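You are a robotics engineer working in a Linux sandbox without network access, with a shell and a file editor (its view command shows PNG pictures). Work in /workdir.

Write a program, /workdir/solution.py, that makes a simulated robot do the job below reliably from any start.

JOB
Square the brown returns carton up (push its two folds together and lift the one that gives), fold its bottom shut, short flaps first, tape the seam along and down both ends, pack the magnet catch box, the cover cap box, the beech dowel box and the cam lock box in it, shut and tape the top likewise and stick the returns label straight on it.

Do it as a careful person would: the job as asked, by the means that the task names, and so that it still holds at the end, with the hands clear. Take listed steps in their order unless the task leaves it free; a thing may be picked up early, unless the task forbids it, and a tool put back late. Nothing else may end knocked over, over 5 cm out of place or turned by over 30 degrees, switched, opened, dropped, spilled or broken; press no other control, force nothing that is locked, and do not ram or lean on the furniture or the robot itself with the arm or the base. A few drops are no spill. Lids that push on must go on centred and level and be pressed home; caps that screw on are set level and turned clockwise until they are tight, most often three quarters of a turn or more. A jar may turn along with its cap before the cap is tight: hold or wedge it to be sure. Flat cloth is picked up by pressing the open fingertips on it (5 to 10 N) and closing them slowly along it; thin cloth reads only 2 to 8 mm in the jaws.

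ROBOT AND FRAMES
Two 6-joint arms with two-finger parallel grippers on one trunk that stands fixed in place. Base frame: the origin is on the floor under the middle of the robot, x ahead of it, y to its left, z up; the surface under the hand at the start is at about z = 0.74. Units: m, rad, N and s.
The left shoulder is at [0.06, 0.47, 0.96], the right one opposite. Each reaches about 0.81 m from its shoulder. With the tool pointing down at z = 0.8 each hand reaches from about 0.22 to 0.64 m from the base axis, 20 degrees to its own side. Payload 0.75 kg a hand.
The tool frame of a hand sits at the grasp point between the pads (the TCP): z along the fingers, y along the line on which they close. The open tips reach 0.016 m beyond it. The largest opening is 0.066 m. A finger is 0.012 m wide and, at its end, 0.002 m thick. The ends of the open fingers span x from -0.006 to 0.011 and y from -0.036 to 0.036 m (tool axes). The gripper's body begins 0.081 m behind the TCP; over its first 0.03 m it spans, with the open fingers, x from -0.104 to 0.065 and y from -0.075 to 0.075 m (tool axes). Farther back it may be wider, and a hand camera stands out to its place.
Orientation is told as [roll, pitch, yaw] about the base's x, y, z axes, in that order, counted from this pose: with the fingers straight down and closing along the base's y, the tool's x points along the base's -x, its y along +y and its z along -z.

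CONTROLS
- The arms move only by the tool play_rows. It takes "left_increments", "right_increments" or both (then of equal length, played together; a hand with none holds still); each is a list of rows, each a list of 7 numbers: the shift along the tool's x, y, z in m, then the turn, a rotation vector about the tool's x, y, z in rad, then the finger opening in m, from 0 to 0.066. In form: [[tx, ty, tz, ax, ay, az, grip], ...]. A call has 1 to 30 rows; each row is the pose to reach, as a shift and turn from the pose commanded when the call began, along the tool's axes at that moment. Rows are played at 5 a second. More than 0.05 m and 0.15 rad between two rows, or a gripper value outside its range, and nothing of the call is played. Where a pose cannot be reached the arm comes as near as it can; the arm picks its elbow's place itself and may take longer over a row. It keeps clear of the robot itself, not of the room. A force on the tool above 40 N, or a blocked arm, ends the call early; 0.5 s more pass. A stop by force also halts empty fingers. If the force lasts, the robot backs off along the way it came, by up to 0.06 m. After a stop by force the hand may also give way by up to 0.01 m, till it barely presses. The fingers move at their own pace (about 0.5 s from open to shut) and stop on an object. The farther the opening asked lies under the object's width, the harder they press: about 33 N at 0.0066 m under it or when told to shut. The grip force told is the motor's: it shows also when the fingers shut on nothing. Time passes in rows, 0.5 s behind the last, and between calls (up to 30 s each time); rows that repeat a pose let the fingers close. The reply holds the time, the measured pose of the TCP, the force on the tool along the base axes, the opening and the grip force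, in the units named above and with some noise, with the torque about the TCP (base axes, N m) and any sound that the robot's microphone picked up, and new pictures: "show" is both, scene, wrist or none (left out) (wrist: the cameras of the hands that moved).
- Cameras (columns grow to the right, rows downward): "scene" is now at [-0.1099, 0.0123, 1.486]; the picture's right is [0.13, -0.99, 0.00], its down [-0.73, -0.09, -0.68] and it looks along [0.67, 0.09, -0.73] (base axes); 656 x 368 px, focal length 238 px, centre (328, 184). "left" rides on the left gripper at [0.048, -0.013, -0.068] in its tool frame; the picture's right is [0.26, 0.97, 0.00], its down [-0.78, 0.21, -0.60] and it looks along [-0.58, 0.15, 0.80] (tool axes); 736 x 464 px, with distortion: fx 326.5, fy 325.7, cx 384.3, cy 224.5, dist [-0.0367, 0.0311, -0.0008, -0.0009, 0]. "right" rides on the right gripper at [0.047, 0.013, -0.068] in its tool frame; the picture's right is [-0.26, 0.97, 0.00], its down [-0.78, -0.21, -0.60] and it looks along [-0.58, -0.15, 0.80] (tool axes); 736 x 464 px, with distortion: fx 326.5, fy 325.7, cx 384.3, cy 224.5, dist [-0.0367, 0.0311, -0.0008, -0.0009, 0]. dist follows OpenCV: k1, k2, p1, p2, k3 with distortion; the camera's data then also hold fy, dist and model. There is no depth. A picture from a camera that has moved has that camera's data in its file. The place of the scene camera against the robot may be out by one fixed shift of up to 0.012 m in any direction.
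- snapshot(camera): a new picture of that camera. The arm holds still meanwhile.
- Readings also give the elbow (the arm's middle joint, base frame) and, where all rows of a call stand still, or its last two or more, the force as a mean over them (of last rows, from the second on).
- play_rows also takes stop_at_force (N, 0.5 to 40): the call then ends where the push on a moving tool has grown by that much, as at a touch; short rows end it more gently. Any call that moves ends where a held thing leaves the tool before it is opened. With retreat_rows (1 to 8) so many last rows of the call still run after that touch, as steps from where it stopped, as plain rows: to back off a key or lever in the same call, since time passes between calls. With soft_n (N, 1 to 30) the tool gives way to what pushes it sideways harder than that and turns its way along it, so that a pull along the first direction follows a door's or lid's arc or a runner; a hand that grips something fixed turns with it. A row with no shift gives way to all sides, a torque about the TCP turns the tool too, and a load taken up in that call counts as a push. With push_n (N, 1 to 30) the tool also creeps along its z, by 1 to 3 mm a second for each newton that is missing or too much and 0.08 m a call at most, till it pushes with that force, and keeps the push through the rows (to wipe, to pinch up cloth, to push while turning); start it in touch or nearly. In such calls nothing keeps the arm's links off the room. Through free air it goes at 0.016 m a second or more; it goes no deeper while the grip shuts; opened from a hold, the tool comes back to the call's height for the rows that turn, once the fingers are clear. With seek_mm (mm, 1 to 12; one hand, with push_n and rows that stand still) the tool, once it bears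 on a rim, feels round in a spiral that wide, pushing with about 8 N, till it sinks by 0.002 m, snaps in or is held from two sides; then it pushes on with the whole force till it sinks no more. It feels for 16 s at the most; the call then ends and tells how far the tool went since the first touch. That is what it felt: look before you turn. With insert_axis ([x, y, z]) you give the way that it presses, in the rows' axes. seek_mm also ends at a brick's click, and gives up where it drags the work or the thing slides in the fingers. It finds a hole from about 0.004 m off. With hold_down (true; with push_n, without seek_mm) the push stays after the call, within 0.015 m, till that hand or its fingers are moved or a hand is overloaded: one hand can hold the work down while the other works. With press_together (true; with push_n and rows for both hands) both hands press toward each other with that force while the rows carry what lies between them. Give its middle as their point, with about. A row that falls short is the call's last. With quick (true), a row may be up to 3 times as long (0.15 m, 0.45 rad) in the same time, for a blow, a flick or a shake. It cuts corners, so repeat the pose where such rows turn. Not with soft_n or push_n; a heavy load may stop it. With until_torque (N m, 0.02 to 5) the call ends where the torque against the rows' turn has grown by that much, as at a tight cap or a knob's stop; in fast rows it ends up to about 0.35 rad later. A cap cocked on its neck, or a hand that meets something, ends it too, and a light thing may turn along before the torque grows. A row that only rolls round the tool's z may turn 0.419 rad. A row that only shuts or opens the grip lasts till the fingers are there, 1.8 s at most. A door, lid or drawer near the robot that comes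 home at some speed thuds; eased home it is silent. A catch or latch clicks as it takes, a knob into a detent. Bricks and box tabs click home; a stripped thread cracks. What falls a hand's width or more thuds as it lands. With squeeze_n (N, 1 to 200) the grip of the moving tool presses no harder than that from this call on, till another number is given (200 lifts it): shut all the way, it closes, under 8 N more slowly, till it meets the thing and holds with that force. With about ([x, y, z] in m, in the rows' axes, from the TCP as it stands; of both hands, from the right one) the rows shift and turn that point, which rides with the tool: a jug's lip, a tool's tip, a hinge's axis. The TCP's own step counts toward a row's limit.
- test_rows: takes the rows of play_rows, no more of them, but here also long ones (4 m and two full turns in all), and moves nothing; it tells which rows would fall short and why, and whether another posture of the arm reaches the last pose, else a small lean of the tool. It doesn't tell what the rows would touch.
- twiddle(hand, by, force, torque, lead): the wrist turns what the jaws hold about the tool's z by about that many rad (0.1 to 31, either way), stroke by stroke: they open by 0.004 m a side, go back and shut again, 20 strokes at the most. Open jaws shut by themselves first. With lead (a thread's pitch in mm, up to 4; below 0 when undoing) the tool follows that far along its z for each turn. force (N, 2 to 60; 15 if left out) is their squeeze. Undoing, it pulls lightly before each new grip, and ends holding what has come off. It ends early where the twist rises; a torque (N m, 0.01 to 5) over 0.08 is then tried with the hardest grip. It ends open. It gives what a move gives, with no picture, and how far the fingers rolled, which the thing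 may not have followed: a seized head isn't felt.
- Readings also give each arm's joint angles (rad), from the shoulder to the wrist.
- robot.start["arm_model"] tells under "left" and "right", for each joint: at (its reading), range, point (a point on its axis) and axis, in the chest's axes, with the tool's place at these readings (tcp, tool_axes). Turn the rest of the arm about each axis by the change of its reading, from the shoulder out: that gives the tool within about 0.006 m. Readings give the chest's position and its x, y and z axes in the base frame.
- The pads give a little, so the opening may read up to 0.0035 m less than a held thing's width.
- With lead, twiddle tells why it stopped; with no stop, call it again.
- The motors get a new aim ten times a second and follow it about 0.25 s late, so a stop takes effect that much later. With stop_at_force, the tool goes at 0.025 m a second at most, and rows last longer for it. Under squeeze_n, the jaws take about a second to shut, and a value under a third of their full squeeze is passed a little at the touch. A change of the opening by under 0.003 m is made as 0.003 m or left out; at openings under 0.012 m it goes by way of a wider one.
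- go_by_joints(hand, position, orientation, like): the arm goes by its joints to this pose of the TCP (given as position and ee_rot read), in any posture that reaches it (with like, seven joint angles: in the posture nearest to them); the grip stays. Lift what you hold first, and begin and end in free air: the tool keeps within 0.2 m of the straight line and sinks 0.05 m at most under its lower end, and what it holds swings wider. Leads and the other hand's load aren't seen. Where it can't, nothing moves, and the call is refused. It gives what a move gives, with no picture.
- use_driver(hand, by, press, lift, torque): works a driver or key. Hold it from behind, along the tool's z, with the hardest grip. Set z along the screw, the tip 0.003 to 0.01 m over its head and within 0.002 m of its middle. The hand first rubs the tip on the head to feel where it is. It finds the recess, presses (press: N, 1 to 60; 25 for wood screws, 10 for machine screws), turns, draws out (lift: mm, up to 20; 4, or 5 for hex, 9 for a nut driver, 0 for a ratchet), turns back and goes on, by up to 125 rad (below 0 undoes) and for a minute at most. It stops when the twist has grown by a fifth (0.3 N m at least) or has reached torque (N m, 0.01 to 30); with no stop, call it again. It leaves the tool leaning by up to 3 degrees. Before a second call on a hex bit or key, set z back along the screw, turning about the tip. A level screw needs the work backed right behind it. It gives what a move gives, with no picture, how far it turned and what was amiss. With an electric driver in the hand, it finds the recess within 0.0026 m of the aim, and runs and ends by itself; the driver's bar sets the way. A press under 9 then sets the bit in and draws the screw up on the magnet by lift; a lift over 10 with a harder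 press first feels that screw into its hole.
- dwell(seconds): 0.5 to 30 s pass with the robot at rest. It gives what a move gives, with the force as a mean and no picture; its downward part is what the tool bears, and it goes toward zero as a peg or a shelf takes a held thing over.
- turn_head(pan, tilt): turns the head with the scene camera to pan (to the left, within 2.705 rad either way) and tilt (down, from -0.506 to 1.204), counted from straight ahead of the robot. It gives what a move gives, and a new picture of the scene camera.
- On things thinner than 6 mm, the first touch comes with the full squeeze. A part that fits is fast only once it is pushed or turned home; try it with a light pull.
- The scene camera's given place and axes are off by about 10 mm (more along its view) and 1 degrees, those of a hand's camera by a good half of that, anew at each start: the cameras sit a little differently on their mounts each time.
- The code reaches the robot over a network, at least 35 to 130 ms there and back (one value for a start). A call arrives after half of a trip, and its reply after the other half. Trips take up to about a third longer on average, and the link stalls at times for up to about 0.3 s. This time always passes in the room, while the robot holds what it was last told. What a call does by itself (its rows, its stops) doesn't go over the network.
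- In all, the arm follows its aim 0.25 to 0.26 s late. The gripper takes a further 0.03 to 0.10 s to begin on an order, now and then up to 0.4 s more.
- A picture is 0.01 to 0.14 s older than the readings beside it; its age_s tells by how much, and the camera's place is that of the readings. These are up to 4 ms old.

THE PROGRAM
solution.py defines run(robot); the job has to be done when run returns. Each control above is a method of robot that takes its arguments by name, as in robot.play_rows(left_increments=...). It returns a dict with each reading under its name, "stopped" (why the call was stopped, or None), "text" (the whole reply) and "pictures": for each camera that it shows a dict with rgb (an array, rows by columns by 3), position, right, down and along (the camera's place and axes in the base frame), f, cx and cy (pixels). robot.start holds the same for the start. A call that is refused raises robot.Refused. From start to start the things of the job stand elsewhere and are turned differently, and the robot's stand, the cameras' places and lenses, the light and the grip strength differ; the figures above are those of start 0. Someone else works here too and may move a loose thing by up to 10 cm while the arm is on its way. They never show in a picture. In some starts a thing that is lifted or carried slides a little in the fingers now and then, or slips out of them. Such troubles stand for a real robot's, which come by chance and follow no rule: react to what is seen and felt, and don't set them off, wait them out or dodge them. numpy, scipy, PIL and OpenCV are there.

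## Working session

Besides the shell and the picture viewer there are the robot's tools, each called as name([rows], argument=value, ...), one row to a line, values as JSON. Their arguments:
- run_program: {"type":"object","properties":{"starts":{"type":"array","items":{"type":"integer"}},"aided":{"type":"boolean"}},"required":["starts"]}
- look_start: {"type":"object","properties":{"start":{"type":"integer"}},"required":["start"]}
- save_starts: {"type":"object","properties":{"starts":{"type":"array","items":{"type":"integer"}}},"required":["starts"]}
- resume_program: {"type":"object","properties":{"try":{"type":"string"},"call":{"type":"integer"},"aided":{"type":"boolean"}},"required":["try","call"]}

Start 0 reads:
clock: 0.0
left_position: [0.3112, 0.1693, 1.0595]
left_ee_rot: [0.009, 0.007, 0.0]
left_force: [-0.5, 0.5, 0.1]
left_torque: [0.02, 0.01, 0.03]
left_gripper_width: 0.0659
left_finger_force: 0.1
left_joint angles: [0.874, 0.117, 0.0, 1.426, 0.0, 1.609, 0.874]
left_elbow: [0.1199, 0.3982, 1.251]
right_position: [0.3408, -0.0957, 0.9823]
right_ee_rot: [-0.011, 0.007, 0.0]
right_force: [0.9, 1.1, 0.2]
right_torque: [-0.01, 0.03, -0.02]
right_gripper_width: 0.0659
right_finger_force: 0.2
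right_joint angles: [0.927, 0.401, 0.0, 1.272, 0.0, 1.482, 0.927]
right_elbow: [0.1631, -0.332, 1.213]
chest position: [-0.0, -0.0, 0.9598]
chest axes: [[1.0, 0.0, 0.0], [0.0, 1.0, 0.0], [0.0, 0.0, 1.0]]
head pan, tilt: [0.126, 0.824]
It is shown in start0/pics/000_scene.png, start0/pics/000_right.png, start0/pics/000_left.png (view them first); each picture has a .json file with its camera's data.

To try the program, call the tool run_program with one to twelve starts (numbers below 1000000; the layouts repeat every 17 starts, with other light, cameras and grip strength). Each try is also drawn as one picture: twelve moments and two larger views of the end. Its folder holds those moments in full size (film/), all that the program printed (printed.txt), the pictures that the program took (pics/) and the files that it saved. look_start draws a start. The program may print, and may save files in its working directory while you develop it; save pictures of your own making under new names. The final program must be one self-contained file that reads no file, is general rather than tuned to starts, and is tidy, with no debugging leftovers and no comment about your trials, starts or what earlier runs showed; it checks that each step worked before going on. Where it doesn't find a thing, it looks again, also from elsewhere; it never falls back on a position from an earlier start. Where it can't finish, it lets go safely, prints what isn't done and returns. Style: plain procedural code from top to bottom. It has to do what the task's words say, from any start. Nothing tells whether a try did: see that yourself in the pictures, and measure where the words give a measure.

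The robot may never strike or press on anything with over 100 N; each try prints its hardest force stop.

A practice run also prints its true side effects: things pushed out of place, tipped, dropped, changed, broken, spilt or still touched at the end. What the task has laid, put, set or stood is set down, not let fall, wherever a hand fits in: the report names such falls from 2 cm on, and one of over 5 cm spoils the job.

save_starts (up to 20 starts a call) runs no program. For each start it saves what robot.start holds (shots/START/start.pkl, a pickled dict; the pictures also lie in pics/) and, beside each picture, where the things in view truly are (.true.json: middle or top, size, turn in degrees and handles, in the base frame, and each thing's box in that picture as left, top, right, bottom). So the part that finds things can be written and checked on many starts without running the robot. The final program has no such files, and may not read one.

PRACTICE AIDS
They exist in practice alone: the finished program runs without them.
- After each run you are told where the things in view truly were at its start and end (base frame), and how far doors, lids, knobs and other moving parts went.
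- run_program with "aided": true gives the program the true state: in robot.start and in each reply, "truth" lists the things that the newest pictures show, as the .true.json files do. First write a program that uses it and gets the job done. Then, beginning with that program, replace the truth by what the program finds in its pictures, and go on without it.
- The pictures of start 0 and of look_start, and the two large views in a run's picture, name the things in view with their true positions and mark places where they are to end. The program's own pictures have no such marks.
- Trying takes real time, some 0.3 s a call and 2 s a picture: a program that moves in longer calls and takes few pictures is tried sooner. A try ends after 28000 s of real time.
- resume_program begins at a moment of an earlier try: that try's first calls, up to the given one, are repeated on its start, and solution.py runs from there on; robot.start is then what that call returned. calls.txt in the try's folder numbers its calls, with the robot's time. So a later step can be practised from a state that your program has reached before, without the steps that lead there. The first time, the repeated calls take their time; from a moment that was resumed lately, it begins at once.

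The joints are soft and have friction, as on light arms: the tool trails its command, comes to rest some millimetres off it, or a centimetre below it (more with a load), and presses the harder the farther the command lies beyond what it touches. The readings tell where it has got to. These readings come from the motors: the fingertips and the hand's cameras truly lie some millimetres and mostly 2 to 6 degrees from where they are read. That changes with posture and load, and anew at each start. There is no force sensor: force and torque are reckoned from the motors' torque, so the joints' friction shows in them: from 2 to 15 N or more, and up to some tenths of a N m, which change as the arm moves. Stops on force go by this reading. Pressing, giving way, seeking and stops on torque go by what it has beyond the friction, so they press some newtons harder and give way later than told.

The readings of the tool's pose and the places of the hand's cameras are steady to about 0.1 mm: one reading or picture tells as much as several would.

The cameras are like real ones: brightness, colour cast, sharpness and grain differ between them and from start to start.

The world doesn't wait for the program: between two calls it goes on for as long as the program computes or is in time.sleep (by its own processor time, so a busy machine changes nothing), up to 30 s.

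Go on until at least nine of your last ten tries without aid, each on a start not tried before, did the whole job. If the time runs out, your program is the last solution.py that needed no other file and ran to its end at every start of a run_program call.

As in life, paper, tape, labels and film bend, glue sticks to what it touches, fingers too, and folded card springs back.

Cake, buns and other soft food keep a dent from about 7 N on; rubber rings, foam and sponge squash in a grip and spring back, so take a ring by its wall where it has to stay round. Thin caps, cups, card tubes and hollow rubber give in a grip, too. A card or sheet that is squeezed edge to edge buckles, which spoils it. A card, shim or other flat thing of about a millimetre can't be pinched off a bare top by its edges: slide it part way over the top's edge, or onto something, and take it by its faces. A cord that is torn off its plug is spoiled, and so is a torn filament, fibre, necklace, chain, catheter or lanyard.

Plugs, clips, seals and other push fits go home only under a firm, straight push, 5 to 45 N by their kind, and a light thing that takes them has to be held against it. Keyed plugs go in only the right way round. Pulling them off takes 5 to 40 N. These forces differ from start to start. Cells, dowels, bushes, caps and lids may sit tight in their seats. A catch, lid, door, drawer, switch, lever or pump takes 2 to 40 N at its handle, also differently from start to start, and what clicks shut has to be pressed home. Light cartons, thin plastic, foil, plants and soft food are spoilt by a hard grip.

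```bash
cd /workdir; ls -laR . | head -50; cat start0/pics/*.json; nproc; free -g; python3 --version
```

```text
.:
total 16
drwxr-xr-x  4 agent agent 4096 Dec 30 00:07 .
drwxr-xr-x 22 root  root  4096 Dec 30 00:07 ..
drwxr-xr-x  2 agent agent 4096 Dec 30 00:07 pics
drwxr-xr-x  3 agent agent 4096 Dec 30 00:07 start0

./pics:
total 8
drwxr-xr-x 2 agent agent 4096 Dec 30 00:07 .
drwxr-xr-x 4 agent agent 4096 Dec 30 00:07 ..

./start0:
total 12
drwxr-xr-x 3 agent agent 4096 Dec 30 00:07 .
drwxr-xr-x 4 agent agent 4096 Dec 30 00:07 ..
drwxr-xr-x 2 agent agent 4096 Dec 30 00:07 pics

./start0/pics:
total 1256
drwxr-xr-x 2 agent agent   4096 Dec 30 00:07 .
drwxr-xr-x 3 agent agent   4096 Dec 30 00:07 ..
-rw-r--r-- 1 agent agent    278 Jan  1  1970 000_left.json
-rw-r--r-- 1 agent agent 440159 Jan  1  1970 000_left.png
-rw-r--r-- 1 agent agent    278 Jan  1  1970 000_right.json
-rw-r--r-- 1 agent agent 455268 Jan  1  1970 000_right.png
-rw-r--r-- 1 agent agent    197 Jan  1  1970 000_scene.json
-rw-r--r-- 1 agent agent 363727 Jan  1  1970 000_scene.png
{"position": [0.2636, 0.1557, 1.1283], "right": [-0.2554, 0.9668, 0.0112], "down": [0.7798, 0.1992, 0.5934], "along": [0.5715, 0.1603, -0.8048], "f": 326.5, "cx": 384.3, "cy": 224.5, "fy": 325.7, "dist": [-0.0367, 0.0311, -0.0008, -0.0009, 0], "model": "radial", "age_s": 0.031}{"position": [0.2946, -0.0833, 1.051], "right": [0.2557, 0.9667, -0.0115], "down": [0.7801, -0.1993, 0.593], "along": [0.571, -0.1606, -0.8052], "f": 326.5, "cx": 384.3, "cy": 224.5, "fy": 325.7, "dist": [-0.0367, 0.0311, -0.0008, -0.0009, 0], "model": "radial", "age_s": 0.024}{"position": [-0.1099, 0.0123, 1.486], "right": [0.1256, -0.9921, 0.0], "down": [-0.7283, -0.0922, -0.679], "along": [0.6737, 0.0853, -0.7341], "f": 238.1, "cx": 328.0, "cy": 184.0,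 "age_s": 0.029}2
               total        used        free      shared  buff/cache   available
Mem:               3           0           3           0           0           3
Swap:              0           0           0
Python 3.13.15
```

View /workdir/start0/pics/000_scene.png

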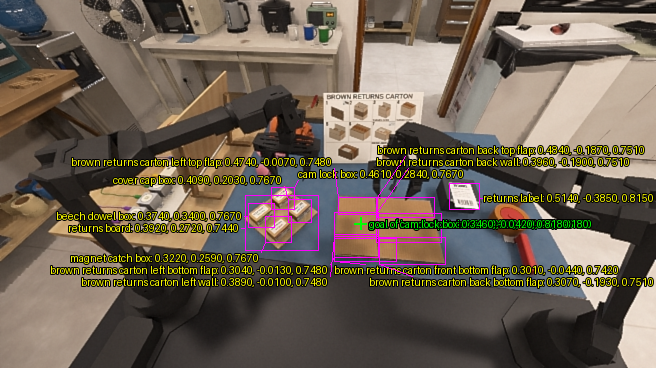

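View /workdir/start0/pics/000_right.png

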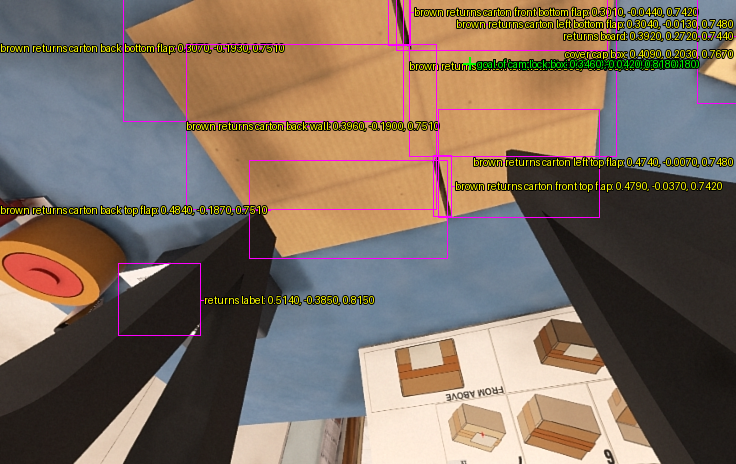

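View /workdir/start0/pics/000_left.png

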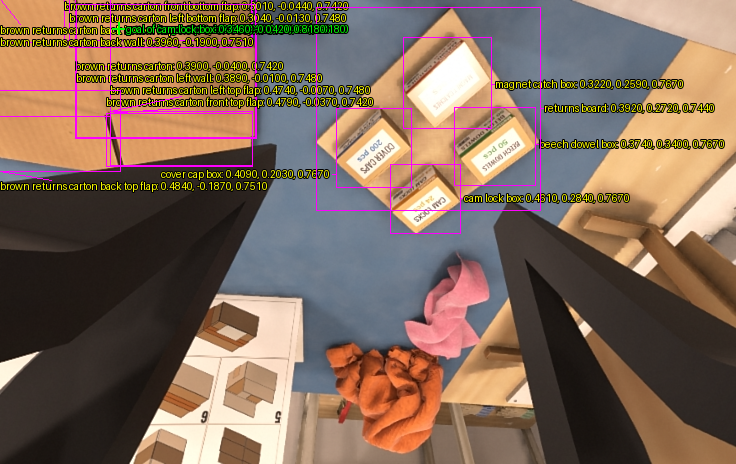

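save_starts(starts=[0,1,2,3,4,5,6,7,8,9,10,11,12,13,14,15,16])

```text
shots/0: start.pkl, pics/000_scene.true.json, pics/000_right.true.json, pics/000_left.true.json
shots/1: start.pkl, pics/000_scene.true.json, pics/000_right.true.json, pics/000_left.true.json
shots/2: start.pkl, pics/000_scene.true.json, pics/000_right.true.json, pics/000_left.true.json
shots/3: start.pkl, pics/000_scene.true.json, pics/000_right.true.json, pics/000_left.true.json
shots/4: start.pkl, pics/000_scene.true.json, pics/000_right.true.json, pics/000_left.true.json
shots/5: start.pkl, pics/000_scene.true.json, pics/000_right.true.json, pics/000_left.true.json
shots/6: start.pkl, pics/000_scene.true.json, pics/000_right.true.json, pics/000_left.true.json
shots/7: start.pkl, pics/000_scene.true.json, pics/000_right.true.json, pics/000_left.true.json
shots/8: start.pkl, pics/000_scene.true.json, pics/000_right.true.json, pics/000_left.true.json
shots/9: start.pkl, pics/000_scene.true.json, pics/000_right.true.json, pics/000_left.true.json
shots/10: start.pkl, pics/000_scene.true.json, pics/000_right.true.json, pics/000_left.true.json
shots/11: start.pkl, pics/000_scene.true.json, pics/000_right.true.json, pics/000_left.true.json
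shots/12: start.pkl, pics/000_scene.true.json, pics/000_right.true.json, pics/000_left.true.json
shots/13: start.pkl, pics/000_scene.true.json, pics/000_right.true.json, pics/000_left.true.json
shots/14: start.pkl, pics/000_scene.true.json, pics/000_right.true.json, pics/000_left.true.json
shots/15: start.pkl, pics/000_scene.true.json, pics/000_right.true.json, pics/000_left.true.json
shots/16: start.pkl, pics/000_scene.true.json, pics/000_right.true.json, pics/000_left.true.json
```

look_start(start=1)

```text
clock: 0.0
left_position: [0.4388, 0.3774, 1.0493]
left_ee_rot: [0.001, 0.011, -0.002]
left_force: [-0.5, 0.2, -0.3]
left_torque: [0.03, -0.02, 0.0]
left_gripper_width: 0.0659
left_finger_force: 0.1
left_joint angles: [0.239, 0.11, 0.0, 1.471, 0.0, 1.573, 0.237]
left_elbow: [0.149, 0.448, 1.2521]
right_position: [0.2898, -0.0136, 1.0774]
right_ee_rot: [-0.014, 0.009, 0.004]
right_force: [2.3, 4.4, 4.0]
right_torque: [-0.2, 0.06, -0.01]
right_gripper_width: 0.0659
right_finger_force: 0.1
right_joint angles: [1.103, 0.747, 0.0, 0.349, 0.002, 2.063, 1.101]
right_elbow: [0.171, -0.249, 1.14]
chest position: [0.0002, -0.0001, 0.9599]
chest axes: [[1.0, -0.0002, 0.0], [0.0002, 1.0, 0.0], [0.0, 0.0, 1.0]]
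head pan, tilt: [-0.122, 0.714]
pictures: runs/002_start1/pics/000_scene.png, runs/002_start1/pics/000_right.png, runs/002_start1/pics/000_left.png
```

```bash
cd /workdir; for c in scene right left; do echo == $c; cat shots/0/pics/000_$c.true.json; echo; done; python3 -c "
import pickle
d=pickle.load(open('shots/0/start.pkl','rb'))
for k,v in d.items():
    if k=='pictures':
        for c,p in v.items(): print(c,{a:(b if a!='rgb' else b.shape) for a,b in p.items()})
    else: print(k,':',v)
"; pip list 2>/dev/null
```

```text
== scene
{"time_s": 0.0, "things": [{"name": "brown returns carton", "centre": [0.39, -0.04, 0.742], "size": [0.21, 0.101, 0.004], "yaw": -88.0, "tilt": 0, "foot_top_z": [0.74, 0.743]}, {"name": "magnet catch box", "centre": [0.322, 0.259, 0.767], "size": [0.072, 0.048, 0.036], "yaw": -33.0, "tilt": 0, "foot_top_z": [0.749, 0.785], "box": [265, 216, 291, 242]}, {"name": "brown returns carton inside", "top": [0.346, -0.042, 0.818], "size": [0.198, 0.138], "yaw": -88.0}, {"name": "cover cap box", "centre": [0.409, 0.203, 0.767], "size": [0.072, 0.048, 0.036], "yaw": -33.0, "tilt": 0, "foot_top_z": [0.749, 0.785], "box": [288, 199, 311, 222]}, {"name": "beech dowel box", "centre": [0.374, 0.34, 0.767], "size": [0.072, 0.048, 0.036], "yaw": -33.0, "tilt": 0, "foot_top_z": [0.749, 0.785], "box": [248, 203, 274, 227]}, {"name": "cam lock box", "centre": [0.461, 0.284, 0.767], "size": [0.072, 0.048, 0.036], "yaw": -33.0, "tilt": 0, "foot_top_z": [0.749, 0.785], "box": [271, 187, 294, 209]}, {"name": "returns label", "centre": [0.514, -0.385, 0.815], "size": [0.076, 0.114, 0.0], "yaw": -90.0, "tilt": 0, "foot_top_z": [0.814, 0.816], "box": [449, 183, 479, 209]}, {"name": "brown returns carton front bottom flap", "centre": [0.301, -0.044, 0.742], "handles":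 [[0.27, -0.011, 0.742]], "moves": "turns", "axis": [-0.04, 1.0, 0.0], "pivot": [0.34, -0.042, 0.742], "now": 0.0, "shut_open": [90.0, 0.0], "box": [334, 238, 396, 261]}, {"name": "brown returns carton left bottom flap", "centre": [0.304, -0.013, 0.748], "handles": [[0.275, -0.038, 0.749]], "moves": "turns", "axis": [0.04, -1.0, 0.03], "pivot": [0.342, -0.012, 0.748], "now": 0.0, "shut_open": [90.0, 0.0], "box": [334, 234, 378, 257]}, {"name": "brown returns carton back bottom flap", "centre": [0.307, -0.193, 0.751], "handles": [[0.278, -0.228, 0.751]], "moves": "turns", "axis": [0.04, -1.0, 0.0], "pivot": [0.345, -0.192, 0.751], "now": 0.0, "shut_open": [90.0, 0.0], "box": [379, 237, 445, 264]}, {"name": "brown returns carton left wall", "centre": [0.389, -0.01, 0.748], "moves": "turns", "axis": [-1.0, -0.04, 0.0], "pivot": [0.392, -0.085, 0.749], "now": 2.0, "shut_open": [90.0, 0.0], "box": [334, 212, 378, 236]}, {"name": "brown returns carton back wall", "centre": [0.396, -0.19, 0.751], "moves": "turns", "axis": [-1.0, -0.04, 0.0], "pivot": [0.399, -0.295, 0.749], "now": 178.0, "shut_open": [90.0, 0.0], "box": [376, 213, 441, 242]}, {"name": "brown returns carton front top flap", "centre": [0.479, -0.037, 0.742], "handles": [[0.509, -0.036, 0.742]], "moves": "turns", "axis": [0.04, -1.0, 0.0], "pivot": [0.441, -0.038, 0.742], "now": 0.0, "shut_open": [90.0, 0.0]}, {"name": "brown returns carton left top flap", "centre": [0.474, -0.007, 0.748], "handles": [[0.504, -0.006, 0.748]], "moves": "turns", "axis": [-0.04, 1.0, -0.03], "pivot": [0.436, -0.009, 0.748], "now": 0.0, "shut_open": [90.0, 0.0], "box": [338, 197, 376, 214]}, {"name": "brown returns carton back top flap", "centre": [0.484, -0.187, 0.751], "handles": [[0.514, -0.186, 0.751]], "moves": "turns", "axis": [-0.04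, 1.0, 0.0], "pivot": [0.446, -0.188, 0.751], "now": 0.0, "shut_open": [90.0, 0.0], "box": [377, 197, 434, 217]}, {"name": "returns board", "centre": [0.392, 0.272, 0.744], "size": [0.2, 0.19, 0.009], "yaw": -33.0, "tilt": 0, "foot_top_z": [0.74, 0.749], "box": [245, 195, 318, 250]}]}
== right
{"time_s": 0.0, "things": [{"name": "brown returns carton", "centre": [0.39, -0.04, 0.742], "size": [0.21, 0.101, 0.004], "yaw": -88.0, "tilt": 0, "foot_top_z": [0.74, 0.743]}, {"name": "magnet catch box", "centre": [0.322, 0.259, 0.767], "size": [0.072, 0.048, 0.036], "yaw": -33.0, "tilt": 0, "foot_top_z": [0.749, 0.785]}, {"name": "brown returns carton inside", "top": [0.346, -0.042, 0.818], "size": [0.198, 0.138], "yaw": -88.0}, {"name": "cover cap box", "centre": [0.409, 0.203, 0.767], "size": [0.072, 0.048, 0.036], "yaw": -33.0, "tilt": 0, "foot_top_z": [0.749, 0.785], "box": [747, 27, 787, 80]}, {"name": "beech dowel box", "centre": [0.374, 0.34, 0.767], "size": [0.072, 0.048, 0.036], "yaw": -33.0, "tilt": 0, "foot_top_z": [0.749, 0.785]}, {"name": "cam lock box", "centre": [0.461, 0.284, 0.767], "size": [0.072, 0.048, 0.036], "yaw": -33.0, "tilt": 0, "foot_top_z": [0.749, 0.785]}, {"name": "returns label", "centre": [0.514, -0.385, 0.815], "size": [0.076, 0.114, 0.0], "yaw": -90.0, "tilt": 0, "foot_top_z": [0.814, 0.816], "box": [118, 263, 200, 335]}, {"name": "brown returns carton front bottom flap", "centre": [0.301, -0.044, 0.742], "handles": [[0.27, -0.011, 0.742]], "moves": "turns", "axis": [-0.04, 1.0, 0.0], "pivot": [0.34, -0.042, 0.742], "now": 0.0, "shut_open": [90.0, 0.0], "box": [388, -18, 410, 45]}, {"name": "brown returns carton left bottom flap", "centre": [0.304, -0.013, 0.748], "handles": [[0.275, -0.038, 0.749]], "moves": "turns", "axis": [0.04, -1.0, 0.03],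 "pivot": [0.342, -0.012, 0.748], "now": 0.0, "shut_open": [90.0, 0.0], "box": [396, -19, 607, 50]}, {"name": "brown returns carton back bottom flap", "centre": [0.307, -0.193, 0.751], "handles": [[0.278, -0.228, 0.751]], "moves": "turns", "axis": [0.04, -1.0, 0.0], "pivot": [0.345, -0.192, 0.751], "now": 0.0, "shut_open": [90.0, 0.0], "box": [123, -21, 403, 121]}, {"name": "brown returns carton left wall", "centre": [0.389, -0.01, 0.748], "moves": "turns", "axis": [-1.0, -0.04, 0.0], "pivot": [0.392, -0.085, 0.749], "now": 2.0, "shut_open": [90.0, 0.0], "box": [409, -19, 616, 156]}, {"name": "brown returns carton back wall", "centre": [0.396, -0.19, 0.751], "moves": "turns", "axis": [-1.0, -0.04, 0.0], "pivot": [0.399, -0.295, 0.749], "now": 178.0, "shut_open": [90.0, 0.0], "box": [186, 44, 436, 209]}, {"name": "brown returns carton front top flap", "centre": [0.479, -0.037, 0.742], "handles": [[0.509, -0.036, 0.742]], "moves": "turns", "axis": [0.04, -1.0, 0.0], "pivot": [0.441, -0.038, 0.742], "now": 0.0, "shut_open": [90.0, 0.0], "box": [433, 155, 451, 216]}, {"name": "brown returns carton left top flap", "centre": [0.474, -0.007, 0.748], "handles": [[0.504, -0.006, 0.748]], "moves": "turns", "axis": [-0.04, 1.0, -0.03], "pivot": [0.436, -0.009, 0.748], "now": 0.0, "shut_open": [90.0, 0.0], "box": [438, 109, 599, 217]}, {"name": "brown returns carton back top flap", "centre": [0.484, -0.187, 0.751], "handles": [[0.514, -0.186, 0.751]], "moves": "turns", "axis": [-0.04, 1.0, 0.0], "pivot": [0.446, -0.188, 0.751], "now": 0.0, "shut_open": [90.0, 0.0], "box": [249, 160, 447, 258]}, {"name": "returns board", "centre": [0.392, 0.272, 0.744], "size": [0.2, 0.19, 0.009], "yaw": -33.0, "tilt": 0, "foot_top_z": [0.74, 0.749], "box": [697, -32, 794, 103]}]}
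== left
{"time_s": 0.0, "things": [{"name": "brown returns carton", "centre": [0.39, -0.04, 0.742], "size": [0.21, 0.101, 0.004], "yaw": -88.0, "tilt": 0, "foot_top_z": [0.74, 0.743], "box": [75, -1, 256, 138]}, {"name": "magnet catch box", "centre": [0.322, 0.259, 0.767], "size": [0.072, 0.048, 0.036], "yaw": -33.0, "tilt": 0, "foot_top_z": [0.749, 0.785], "box": [403, 37, 491, 128]}, {"name": "brown returns carton inside", "top": [0.346, -0.042, 0.818], "size": [0.198, 0.138], "yaw": -88.0}, {"name": "cover cap box", "centre": [0.409, 0.203, 0.767], "size": [0.072, 0.048, 0.036], "yaw": -33.0, "tilt": 0, "foot_top_z": [0.749, 0.785], "box": [336, 108, 411, 187]}, {"name": "beech dowel box", "centre": [0.374, 0.34, 0.767], "size": [0.072, 0.048, 0.036], "yaw": -33.0, "tilt": 0, "foot_top_z": [0.749, 0.785], "box": [454, 107, 535, 185]}, {"name": "cam lock box", "centre": [0.461, 0.284, 0.767], "size": [0.072, 0.048, 0.036], "yaw": -33.0, "tilt": 0, "foot_top_z": [0.749, 0.785], "box": [390, 164, 460, 233]}, {"name": "returns label", "centre": [0.514, -0.385, 0.815], "size": [0.076, 0.114, 0.0], "yaw": -90.0, "tilt": 0, "foot_top_z": [0.814, 0.816]}, {"name": "brown returns carton front bottom flap", "centre": [0.301, -0.044, 0.742], "handles": [[0.27, -0.011, 0.742]], "moves": "turns", "axis": [-0.04, 1.0, 0.0], "pivot": [0.34, -0.042, 0.742], "now": 0.0, "shut_open": [90.0, 0.0], "box": [64, -24, 252, 40]}, {"name": "brown returns carton left bottom flap", "centre": [0.304, -0.013, 0.748], "handles": [[0.275, -0.038, 0.749]], "moves": "turns", "axis": [0.04, -1.0, 0.03], "pivot": [0.342, -0.012, 0.748], "now": 0.0, "shut_open": [90.0, 0.0], "box": [69, -24, 251, 47]}, {"name": "brown returns carton back bottom flap", "centre": [0.307, -0.193, 0.751], "handles": [[0.278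, -0.228, 0.751]], "moves": "turns", "axis": [0.04, -1.0, 0.0], "pivot": [0.345, -0.192, 0.751], "now": 0.0, "shut_open": [90.0, 0.0], "box": [-29, -34, 70, -1]}, {"name": "brown returns carton left wall", "centre": [0.389, -0.01, 0.748], "moves": "turns", "axis": [-1.0, -0.04, 0.0], "pivot": [0.392, -0.085, 0.749], "now": 2.0, "shut_open": [90.0, 0.0], "box": [76, 4, 255, 137]}, {"name": "brown returns carton back wall", "centre": [0.396, -0.19, 0.751], "moves": "turns", "axis": [-1.0, -0.04, 0.0], "pivot": [0.399, -0.295, 0.749], "now": 178.0, "shut_open": [90.0, 0.0], "box": [-28, -30, 110, 116]}, {"name": "brown returns carton front top flap", "centre": [0.479, -0.037, 0.742], "handles": [[0.509, -0.036, 0.742]], "moves": "turns", "axis": [0.04, -1.0, 0.0], "pivot": [0.441, -0.038, 0.742], "now": 0.0, "shut_open": [90.0, 0.0], "box": [106, 113, 252, 166]}, {"name": "brown returns carton left top flap", "centre": [0.474, -0.007, 0.748], "handles": [[0.504, -0.006, 0.748]], "moves": "turns", "axis": [-0.04, 1.0, -0.03], "pivot": [0.436, -0.009, 0.748], "now": 0.0, "shut_open": [90.0, 0.0], "box": [110, 111, 252, 165]}, {"name": "brown returns carton back top flap", "centre": [0.484, -0.187, 0.751], "handles": [[0.514, -0.186, 0.751]], "moves": "turns", "axis": [-0.04, 1.0, 0.0], "pivot": [0.446, -0.188, 0.751], "now": 0.0, "shut_open": [90.0, 0.0], "box": [-17, 90, 120, 171]}, {"name": "returns board", "centre": [0.392, 0.272, 0.744], "size": [0.2, 0.19, 0.009], "yaw": -33.0, "tilt": 0, "foot_top_z": [0.74, 0.749], "box": [316, 7, 540, 210]}]}
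stopped : None
text : clock: 0.0
left_position: [0.3112, 0.1693, 1.0595]
left_ee_rot: [0.009, 0.007, 0.0]
left_force: [-0.5, 0.5, 0.1]
left_torque: [0.02, 0.01, 0.03]
left_gripper_width: 0.0659
left_finger_force: 0.1
left_joint angles: [0.874, 0.117, 0.0, 1.426, 0.0, 1.609, 0.874]
left_elbow: [0.1199, 0.3982, 1.251]
right_position: [0.3408, -0.0957, 0.9823]
right_ee_rot: [-0.011, 0.007, 0.0]
right_force: [0.9, 1.1, 0.2]
right_torque: [-0.01, 0.03, -0.02]
right_gripper_width: 0.0659
right_finger_force: 0.2
right_joint angles: [0.927, 0.401, 0.0, 1.272, 0.0, 1.482, 0.927]
right_elbow: [0.1631, -0.332, 1.213]
chest position: [-0.0, -0.0, 0.9598]
chest axes: [[1.0, 0.0, 0.0], [0.0, 1.0, 0.0], [0.0, 0.0, 1.0]]
head pan, tilt: [0.126, 0.824]
clock : 0.0
left_position : [0.3112, 0.1693, 1.0595]
left_ee_rot : [0.009, 0.007, 0.0]
left_force : [-0.5, 0.5, 0.1]
left_torque : [0.02, 0.01, 0.03]
left_gripper_width : 0.0659
left_finger_force : 0.1
left_joint angles : [0.874, 0.117, 0.0, 1.426, 0.0, 1.609, 0.874]
left_elbow : [0.1199, 0.3982, 1.251]
right_position : [0.3408, -0.0957, 0.9823]
right_ee_rot : [-0.011, 0.007, 0.0]
right_force : [0.9, 1.1, 0.2]
right_torque : [-0.01, 0.03, -0.02]
right_gripper_width : 0.0659
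right_finger_force : 0.2
right_joint angles : [0.927, 0.401, 0.0, 1.272, 0.0, 1.482, 0.927]
right_elbow : [0.1631, -0.332, 1.213]
chest position : [-0.0, -0.0, 0.9598]
chest axes : [[1.0, 0.0, 0.0], [0.0, 1.0, 0.0], [0.0, 0.0, 1.0]]
head pan, tilt : [0.126, 0.824]
scene {'position': array([-0.1099,  0.0123,  1.486 ]), 'right': array([ 0.1256, -0.9921,  0.    ]), 'down': array([-0.7283, -0.0922, -0.679 ]), 'along': array([ 0.6737,  0.0853, -0.7341]), 'f': 238.1, 'cx': 328.0, 'cy': 184.0, 'age_s': 0.029, 'rgb': (368, 656, 3)}
right {'position': array([ 0.2946, -0.0833,  1.051 ]), 'right': array([ 0.2557,  0.9667, -0.0115]), 'down': array([ 0.7801, -0.1993,  0.593 ]), 'along': array([ 0.571 , -0.1606, -0.8052]), 'f': 326.5, 'cx': 384.3, 'cy': 224.5, 'fy': 325.7, 'dist': array([-0.0367,  0.0311, -0.0008, -0.0009,  0.    ]), 'model': 'radial', 'age_s': 0.024, 'rgb': (464, 736, 3)}
left {'position': array([0.2636, 0.1557, 1.1283]), 'right': array([-0.2554,  0.9668,  0.0112]), 'down': array([0.7798, 0.1992, 0.5934]), 'along': array([ 0.5715,  0.1603, -0.8048]), 'f': 326.5, 'cx': 384.3, 'cy': 224.5, 'fy': 325.7, 'dist': array([-0.0367,  0.0311, -0.0008, -0.0009,  0.    ]), 'model': 'radial', 'age_s': 0.031, 'rgb': (464, 736, 3)}
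arm_model : {'left': {'at': [0.87476, 0.11641, 0.00017, 1.42663, 0.00017, 1.61007, 0.87371], 'range': [[-3.05433, 3.05433], [-1.81514, 1.22173], [0.0, 0.0], [0.03491, 3.10669], [-3.05433, 3.05433], [-1.8326, 2.19911], [-3.05433, 3.05433]], 'point': [[0.06, 0.47, -0.048], [0.06, 0.47, 0.0], [0.06, 0.47, 0.0], [0.1203, 0.3979, 0.2911], [0.2484, 0.2444, 0.2966], [0.3125, 0.1677, 0.2994], [0.3117, 0.1686, 0.1946]], 'axis': [[0.0, 0.0, -1.0], [0.7674, 0.6411, 0.0], [0.0, 0.0, 0.0], [0.7674, 0.6411, 0.0], [-0.6409, 0.7671, -0.0277], [0.7674, 0.6411, -0.0002], [0.0076, -0.0088, 0.9999]], 'slides': [False, False, False, False, False, False, False], 'tcp': [0.3111, 0.1695, 0.0996], 'tool_axes': [[-1.0, 0.0003, 0.0068], [0.0004, 1.0, 0.0088], [-0.0068, 0.0088, -0.9999]]}, 'right': {'at': [0.92712, 0.40177, 0.0, 1.27217, 0.00052, 1.48109, 0.9259], 'range': [[-3.05433, 3.05433], [-1.81514, 1.22173], [0.0, 0.0], [0.03491, 3.10669], [-3.05433, 3.05433], [-1.8326, 2.19911], [-3.05433, 3.05433]], 'point': [[0.06, -0.47, -0.0481], [0.06, -0.47, 0.0], [0.06, -0.47, 0.0], [0.1633, -0.3323, 0.2528], [0.2827, -0.1732, 0.2322], [0.3424, -0.0936, 0.2219], [0.3415, -0.0947, 0.1172]], 'axis': [[0.0, 0.0, 1.0], [-0.7999, 0.6001, 0.0], [0.0, 0.0, 0.0], [-0.7999, 0.6001, 0.0], [0.5969, 0.7956, -0.103], [-0.7999, 0.6002, 0.0004], [-0.0084, -0.0105, -0.9999]], 'slides': [False, False, False, False, False, False, False], 'tcp': [0.3408, -0.0957, 0.0222], 'tool_axes': [[-1.0, -0.0003, 0.0076], [-0.0004, 0.9999, -0.0105], [-0.0076, -0.0105, -0.9999]]}}
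```

View /workdir/runs/002_start1/pics/000_scene.png

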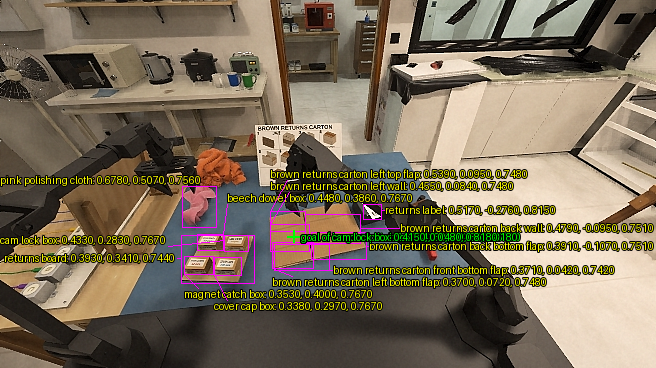

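```bash
cd /workdir; mkdir -p dev; python3 -c "
import pickle,json,numpy as np
from PIL import Image
ims=[]
for s in range(17):
    d=pickle.load(open(f'shots/{s}/start.pkl','rb'))
    t={}
    for c in ['scene','left','right']:
        for x in json.load(open(f'shots/{s}/pics/000_{c}.true.json'))['things']: t[x['name']]=x
    def f(n): 
        return (t[n]['centre'],t[n].get('yaw')) if n in t else None
    print(s,'carton',f('brown returns carton'),t['brown returns carton']['size'],'label',f('returns label'),'board',f('returns board'), d['head pan, tilt'], [k for k in t if 'carton' not in k and 'box' not in k and 'returns' not in k])
    ims.append(d['pictures']['scene']['rgb'])
for k in range(3):
    sub=ims[k*6:k*6+6]
    while len(sub)<6: sub.append(np.zeros_like(ims[0]))
    Image.fromarray(np.vstack([np.hstack(sub[i*2:i*2+2]) for i in range(3)])).save(f'dev/m{k}.png')
"; python3 -c "import cv2,scipy,numpy;print(cv2.__version__,scipy.__version__,numpy.__version__)"; python3 -c "import matplotlib" ; python3 -c "import mujoco"; which gcc g++ cc
```

```text
0 carton ([0.39, -0.04, 0.742], -88.0) [0.21, 0.101, 0.004] label ([0.514, -0.385, 0.815], -90.0) board ([0.392, 0.272, 0.744], -33.0) [0.126, 0.824] []
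1 carton ([0.459, 0.054, 0.742], -82.0) [0.21, 0.101, 0.004] label ([0.517, -0.276, 0.815], -77.0) board ([0.393, 0.341, 0.744], -98.0) [-0.122, 0.714] ['pink polishing cloth']
2 carton ([0.43, -0.004, 0.742], -88.0) [0.21, 0.101, 0.004] label ([0.551, -0.317, 0.815], -78.0) board ([0.416, 0.253, 0.744], -71.0) [-0.204, 0.747] []
3 carton ([0.41, 0.005, 0.742], -90.0) [0.21, 0.101, 0.004] label ([0.514, -0.335, 0.815], -90.0) board ([0.381, 0.289, 0.744], 159.0) [-0.195, 0.935] []
4 carton ([0.455, -0.047, 0.742], -91.0) [0.21, 0.101, 0.004] label ([0.532, -0.366, 0.815], -99.0) board ([0.455, 0.219, 0.744], 26.0) [-0.204, 0.974] []
4.12.0 1.16.1 2.3.5Traceback (most recent call last):
  File "<string>", line 12, in <module>
    print(s,'carton',f('brown returns carton'),t['brown returns carton']['size'],'label',f('returns label'),'board',f('returns board'), d['head pan, tilt'], [k for k in t if 'carton' not in k and 'box' not in k and 'returns' not in k])
                                               ~^^^^^^^^^^^^^^^^^^^^^^^^
KeyError: 'brown returns carton'
Traceback (most recent call last):
  File "<string>", line 1, in <module>
    import matplotlib
ModuleNotFoundError: No module named 'matplotlib'
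which: no gcc in (/usr/local/sbin:/usr/local/bin:/usr/sbin:/usr/bin:/sbin:/bin)
which: no g++ in (/usr/local/sbin:/usr/local/bin:/usr/sbin:/usr/bin:/sbin:/bin)
which: no cc in (/usr/local/sbin:/usr/local/bin:/usr/sbin:/usr/bin:/sbin:/bin)
```

View /workdir/dev/m0.png

```text
The path /workdir/dev/m0.png does not exist. Please provide a valid path.
```

```bash
cd /workdir; python3 -c "
import pickle,json,numpy as np
from PIL import Image
ims=[]
for s in range(17):
    d=pickle.load(open(f'shots/{s}/start.pkl','rb'))
    t={}
    for c in ['scene','left','right']:
        for x in json.load(open(f'shots/{s}/pics/000_{c}.true.json'))['things']: t[x['name']]=x
    def f(n): 
        return (t[n]['centre'],t[n].get('yaw')) if n in t else None
    print(s,'carton',f('brown returns carton'),'label',f('returns label'),'board',f('returns board'), d['head pan, tilt'], [k for k in t if 'carton' not in k and 'box' not in k and 'returns' not in k])
    for k in t:
        if 'wall' in k: print('     ',k,t[k]['centre'],t[k]['pivot'],t[k]['now'])
    ims.append(d['pictures']['scene']['rgb'])
for k in range(3):
    sub=ims[k*6:k*6+6]
    while len(sub)<6: sub.append(np.zeros_like(ims[0]))
    Image.fromarray(np.vstack([np.hstack(sub[i*2:i*2+2]) for i in range(3)])).save(f'dev/m{k}.png')
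"
```

```text
0 carton ([0.39, -0.04, 0.742], -88.0) label ([0.514, -0.385, 0.815], -90.0) board ([0.392, 0.272, 0.744], -33.0) [0.126, 0.824] []
      brown returns carton left wall [0.389, -0.01, 0.748] [0.392, -0.085, 0.749] 2.0
      brown returns carton back wall [0.396, -0.19, 0.751] [0.399, -0.295, 0.749] 178.0
1 carton ([0.459, 0.054, 0.742], -82.0) label ([0.517, -0.276, 0.815], -77.0) board ([0.393, 0.341, 0.744], -98.0) [-0.122, 0.714] ['pink polishing cloth']
      brown returns carton left wall [0.455, 0.084, 0.748] [0.465, 0.009, 0.749] 2.0
      brown returns carton back wall [0.479, -0.095, 0.751] [0.493, -0.199, 0.749] 178.0
2 carton ([0.43, -0.004, 0.742], -88.0) label ([0.551, -0.317, 0.815], -78.0) board ([0.416, 0.253, 0.744], -71.0) [-0.204, 0.747] []
      brown returns carton back wall [0.434, -0.153, 0.751] [0.438, -0.258, 0.749] 178.0
      brown returns carton left wall [0.429, 0.026, 0.748] [0.431, -0.048, 0.749] 2.0
3 carton ([0.41, 0.005, 0.742], -90.0) label ([0.514, -0.335, 0.815], -90.0) board ([0.381, 0.289, 0.744], 159.0) [-0.195, 0.935] []
      brown returns carton back wall [0.41, -0.145, 0.751] [0.41, -0.25, 0.749] 178.0
      brown returns carton left wall [0.41, 0.035, 0.748] [0.41, -0.04, 0.749] 2.0
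4 carton ([0.455, -0.047, 0.742], -91.0) label ([0.532, -0.366, 0.815], -99.0) board ([0.455, 0.219, 0.744], 26.0) [-0.204, 0.974] []
      brown returns carton left wall [0.455, -0.017, 0.748] [0.454, -0.092, 0.749] 2.0
      brown returns carton back wall [0.453, -0.197, 0.751] [0.451, -0.302, 0.749] 178.0
5 carton None label ([0.501, -0.325, 0.815], -75.0) board ([0.355, 0.354, 0.744], 179.0) [-0.105, 0.979] ['label feeder']
      brown returns carton left wall [0.351, 0.012, 0.748] [0.385, -0.055, 0.749] 2.0
      brown returns carton back wall [0.433, -0.148, 0.751] [0.481, -0.242, 0.749] 178.0
6 carton ([0.405, -0.039, 0.742], -62.0) label ([0.611, -0.362, 0.815], -82.0) board ([0.54, 0.229, 0.744], -87.0) [0.086, 0.796] []
      brown returns carton left wall [0.391, -0.013, 0.748] [0.426, -0.079, 0.749] 2.0
      brown returns carton back wall [0.476, -0.171, 0.751] [0.526, -0.264, 0.749] 178.0
7 carton ([0.41, 0.055, 0.742], -90.0) label ([0.514, -0.285, 0.815], -90.0) board ([0.508, 0.292, 0.744], -83.0) [0.195, 0.756] []
      brown returns carton back wall [0.41, -0.095, 0.751] [0.41, -0.2, 0.749] 178.0
      brown returns carton left wall [0.41, 0.085, 0.748] [0.41, 0.01, 0.749] 2.0
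8 carton ([0.401, -0.129, 0.742], -96.0) label ([0.527, -0.41, 0.815], -103.0) board ([0.369, 0.17, 0.744], -44.0) [-0.154, 0.918] []
      brown returns carton back wall [0.386, -0.278, 0.751] [0.376, -0.383, 0.749] 178.0
      brown returns carton left wall [0.404, -0.099, 0.748] [0.397, -0.174, 0.749] 2.0
9 carton ([0.469, -0.05, 0.742], -105.0) label ([0.606, -0.375, 0.815], -96.0) board ([0.424, 0.214, 0.744], 90.0) [-0.227, 0.915] ['pink polishing cloth']
      brown returns carton back wall [0.429, -0.194, 0.751] [0.401, -0.295, 0.749] 178.0
      brown returns carton left wall [0.477, -0.021, 0.748] [0.457, -0.093, 0.749] 2.0
10 carton ([0.464, 0.054, 0.742], -77.0) label ([0.476, -0.316, 0.815], -104.0) board ([0.4, 0.329, 0.744], -13.0) [-0.07, 0.99] []
      brown returns carton back wall [0.497, -0.092, 0.751] [0.52, -0.194, 0.749] 178.0
      brown returns carton left wall [0.457, 0.084, 0.748] [0.474, 0.011, 0.749] 2.0
11 carton ([0.397, -0.028, 0.742], -92.0) label ([0.497, -0.375, 0.815], -77.0) board ([0.354, 0.226, 0.744], 71.0) [0.086, 0.909] []
      brown returns carton back wall [0.39, -0.178, 0.751] [0.386, -0.282, 0.749] 178.0
      brown returns carton left wall [0.398, 0.002, 0.748] [0.395, -0.073, 0.749] 2.0
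12 carton ([0.435, 0.002, 0.742], -98.0) label ([0.484, -0.359, 0.815], -89.0) board ([0.384, 0.299, 0.744], 118.0) [0.204, 1.04] []
      brown returns carton back wall [0.415, -0.147, 0.751] [0.401, -0.251, 0.749] 178.0
      brown returns carton left wall [0.439, 0.032, 0.748] [0.429, -0.043, 0.749] 2.0
13 carton ([0.429, -0.068, 0.742], -83.0) label ([0.573, -0.428, 0.815], -80.0) board ([0.423, 0.198, 0.744], -180.0) [-0.316, 0.969] []
      brown returns carton left wall [0.426, -0.038, 0.748] [0.434, -0.112, 0.749] 2.0
      brown returns carton back wall [0.447, -0.217, 0.751] [0.459, -0.321, 0.749] 178.0
14 carton ([0.439, -0.075, 0.742], -109.0) label ([0.558, -0.411, 0.815], -84.0) board ([0.487, 0.184, 0.744], -4.0) [0.077, 0.686] []
      brown returns carton left wall [0.45, -0.046, 0.748] [0.425, -0.117, 0.749] 2.0
      brown returns carton back wall [0.39, -0.216, 0.751] [0.355, -0.315, 0.749] 178.0
15 carton ([0.41, 0.105, 0.742], -90.0) label ([0.514, -0.235, 0.815], -90.0) board ([0.404, 0.391, 0.744], 164.0) [-0.023, 0.859] []
      brown returns carton back wall [0.41, -0.045, 0.751] [0.41, -0.15, 0.749] 178.0
      brown returns carton left wall [0.41, 0.135, 0.748] [0.41, 0.06, 0.749] 2.0
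16 carton ([0.422, -0.034, 0.742], -89.0) label ([0.56, -0.361, 0.815], -80.0) board ([0.422, 0.272, 0.744], -174.0) [-0.215, 0.934] []
      brown returns carton left wall [0.421, -0.004, 0.748] [0.422, -0.079, 0.749] 2.0
      brown returns carton back wall [0.424, -0.184, 0.751] [0.426, -0.289, 0.749] 178.0
```

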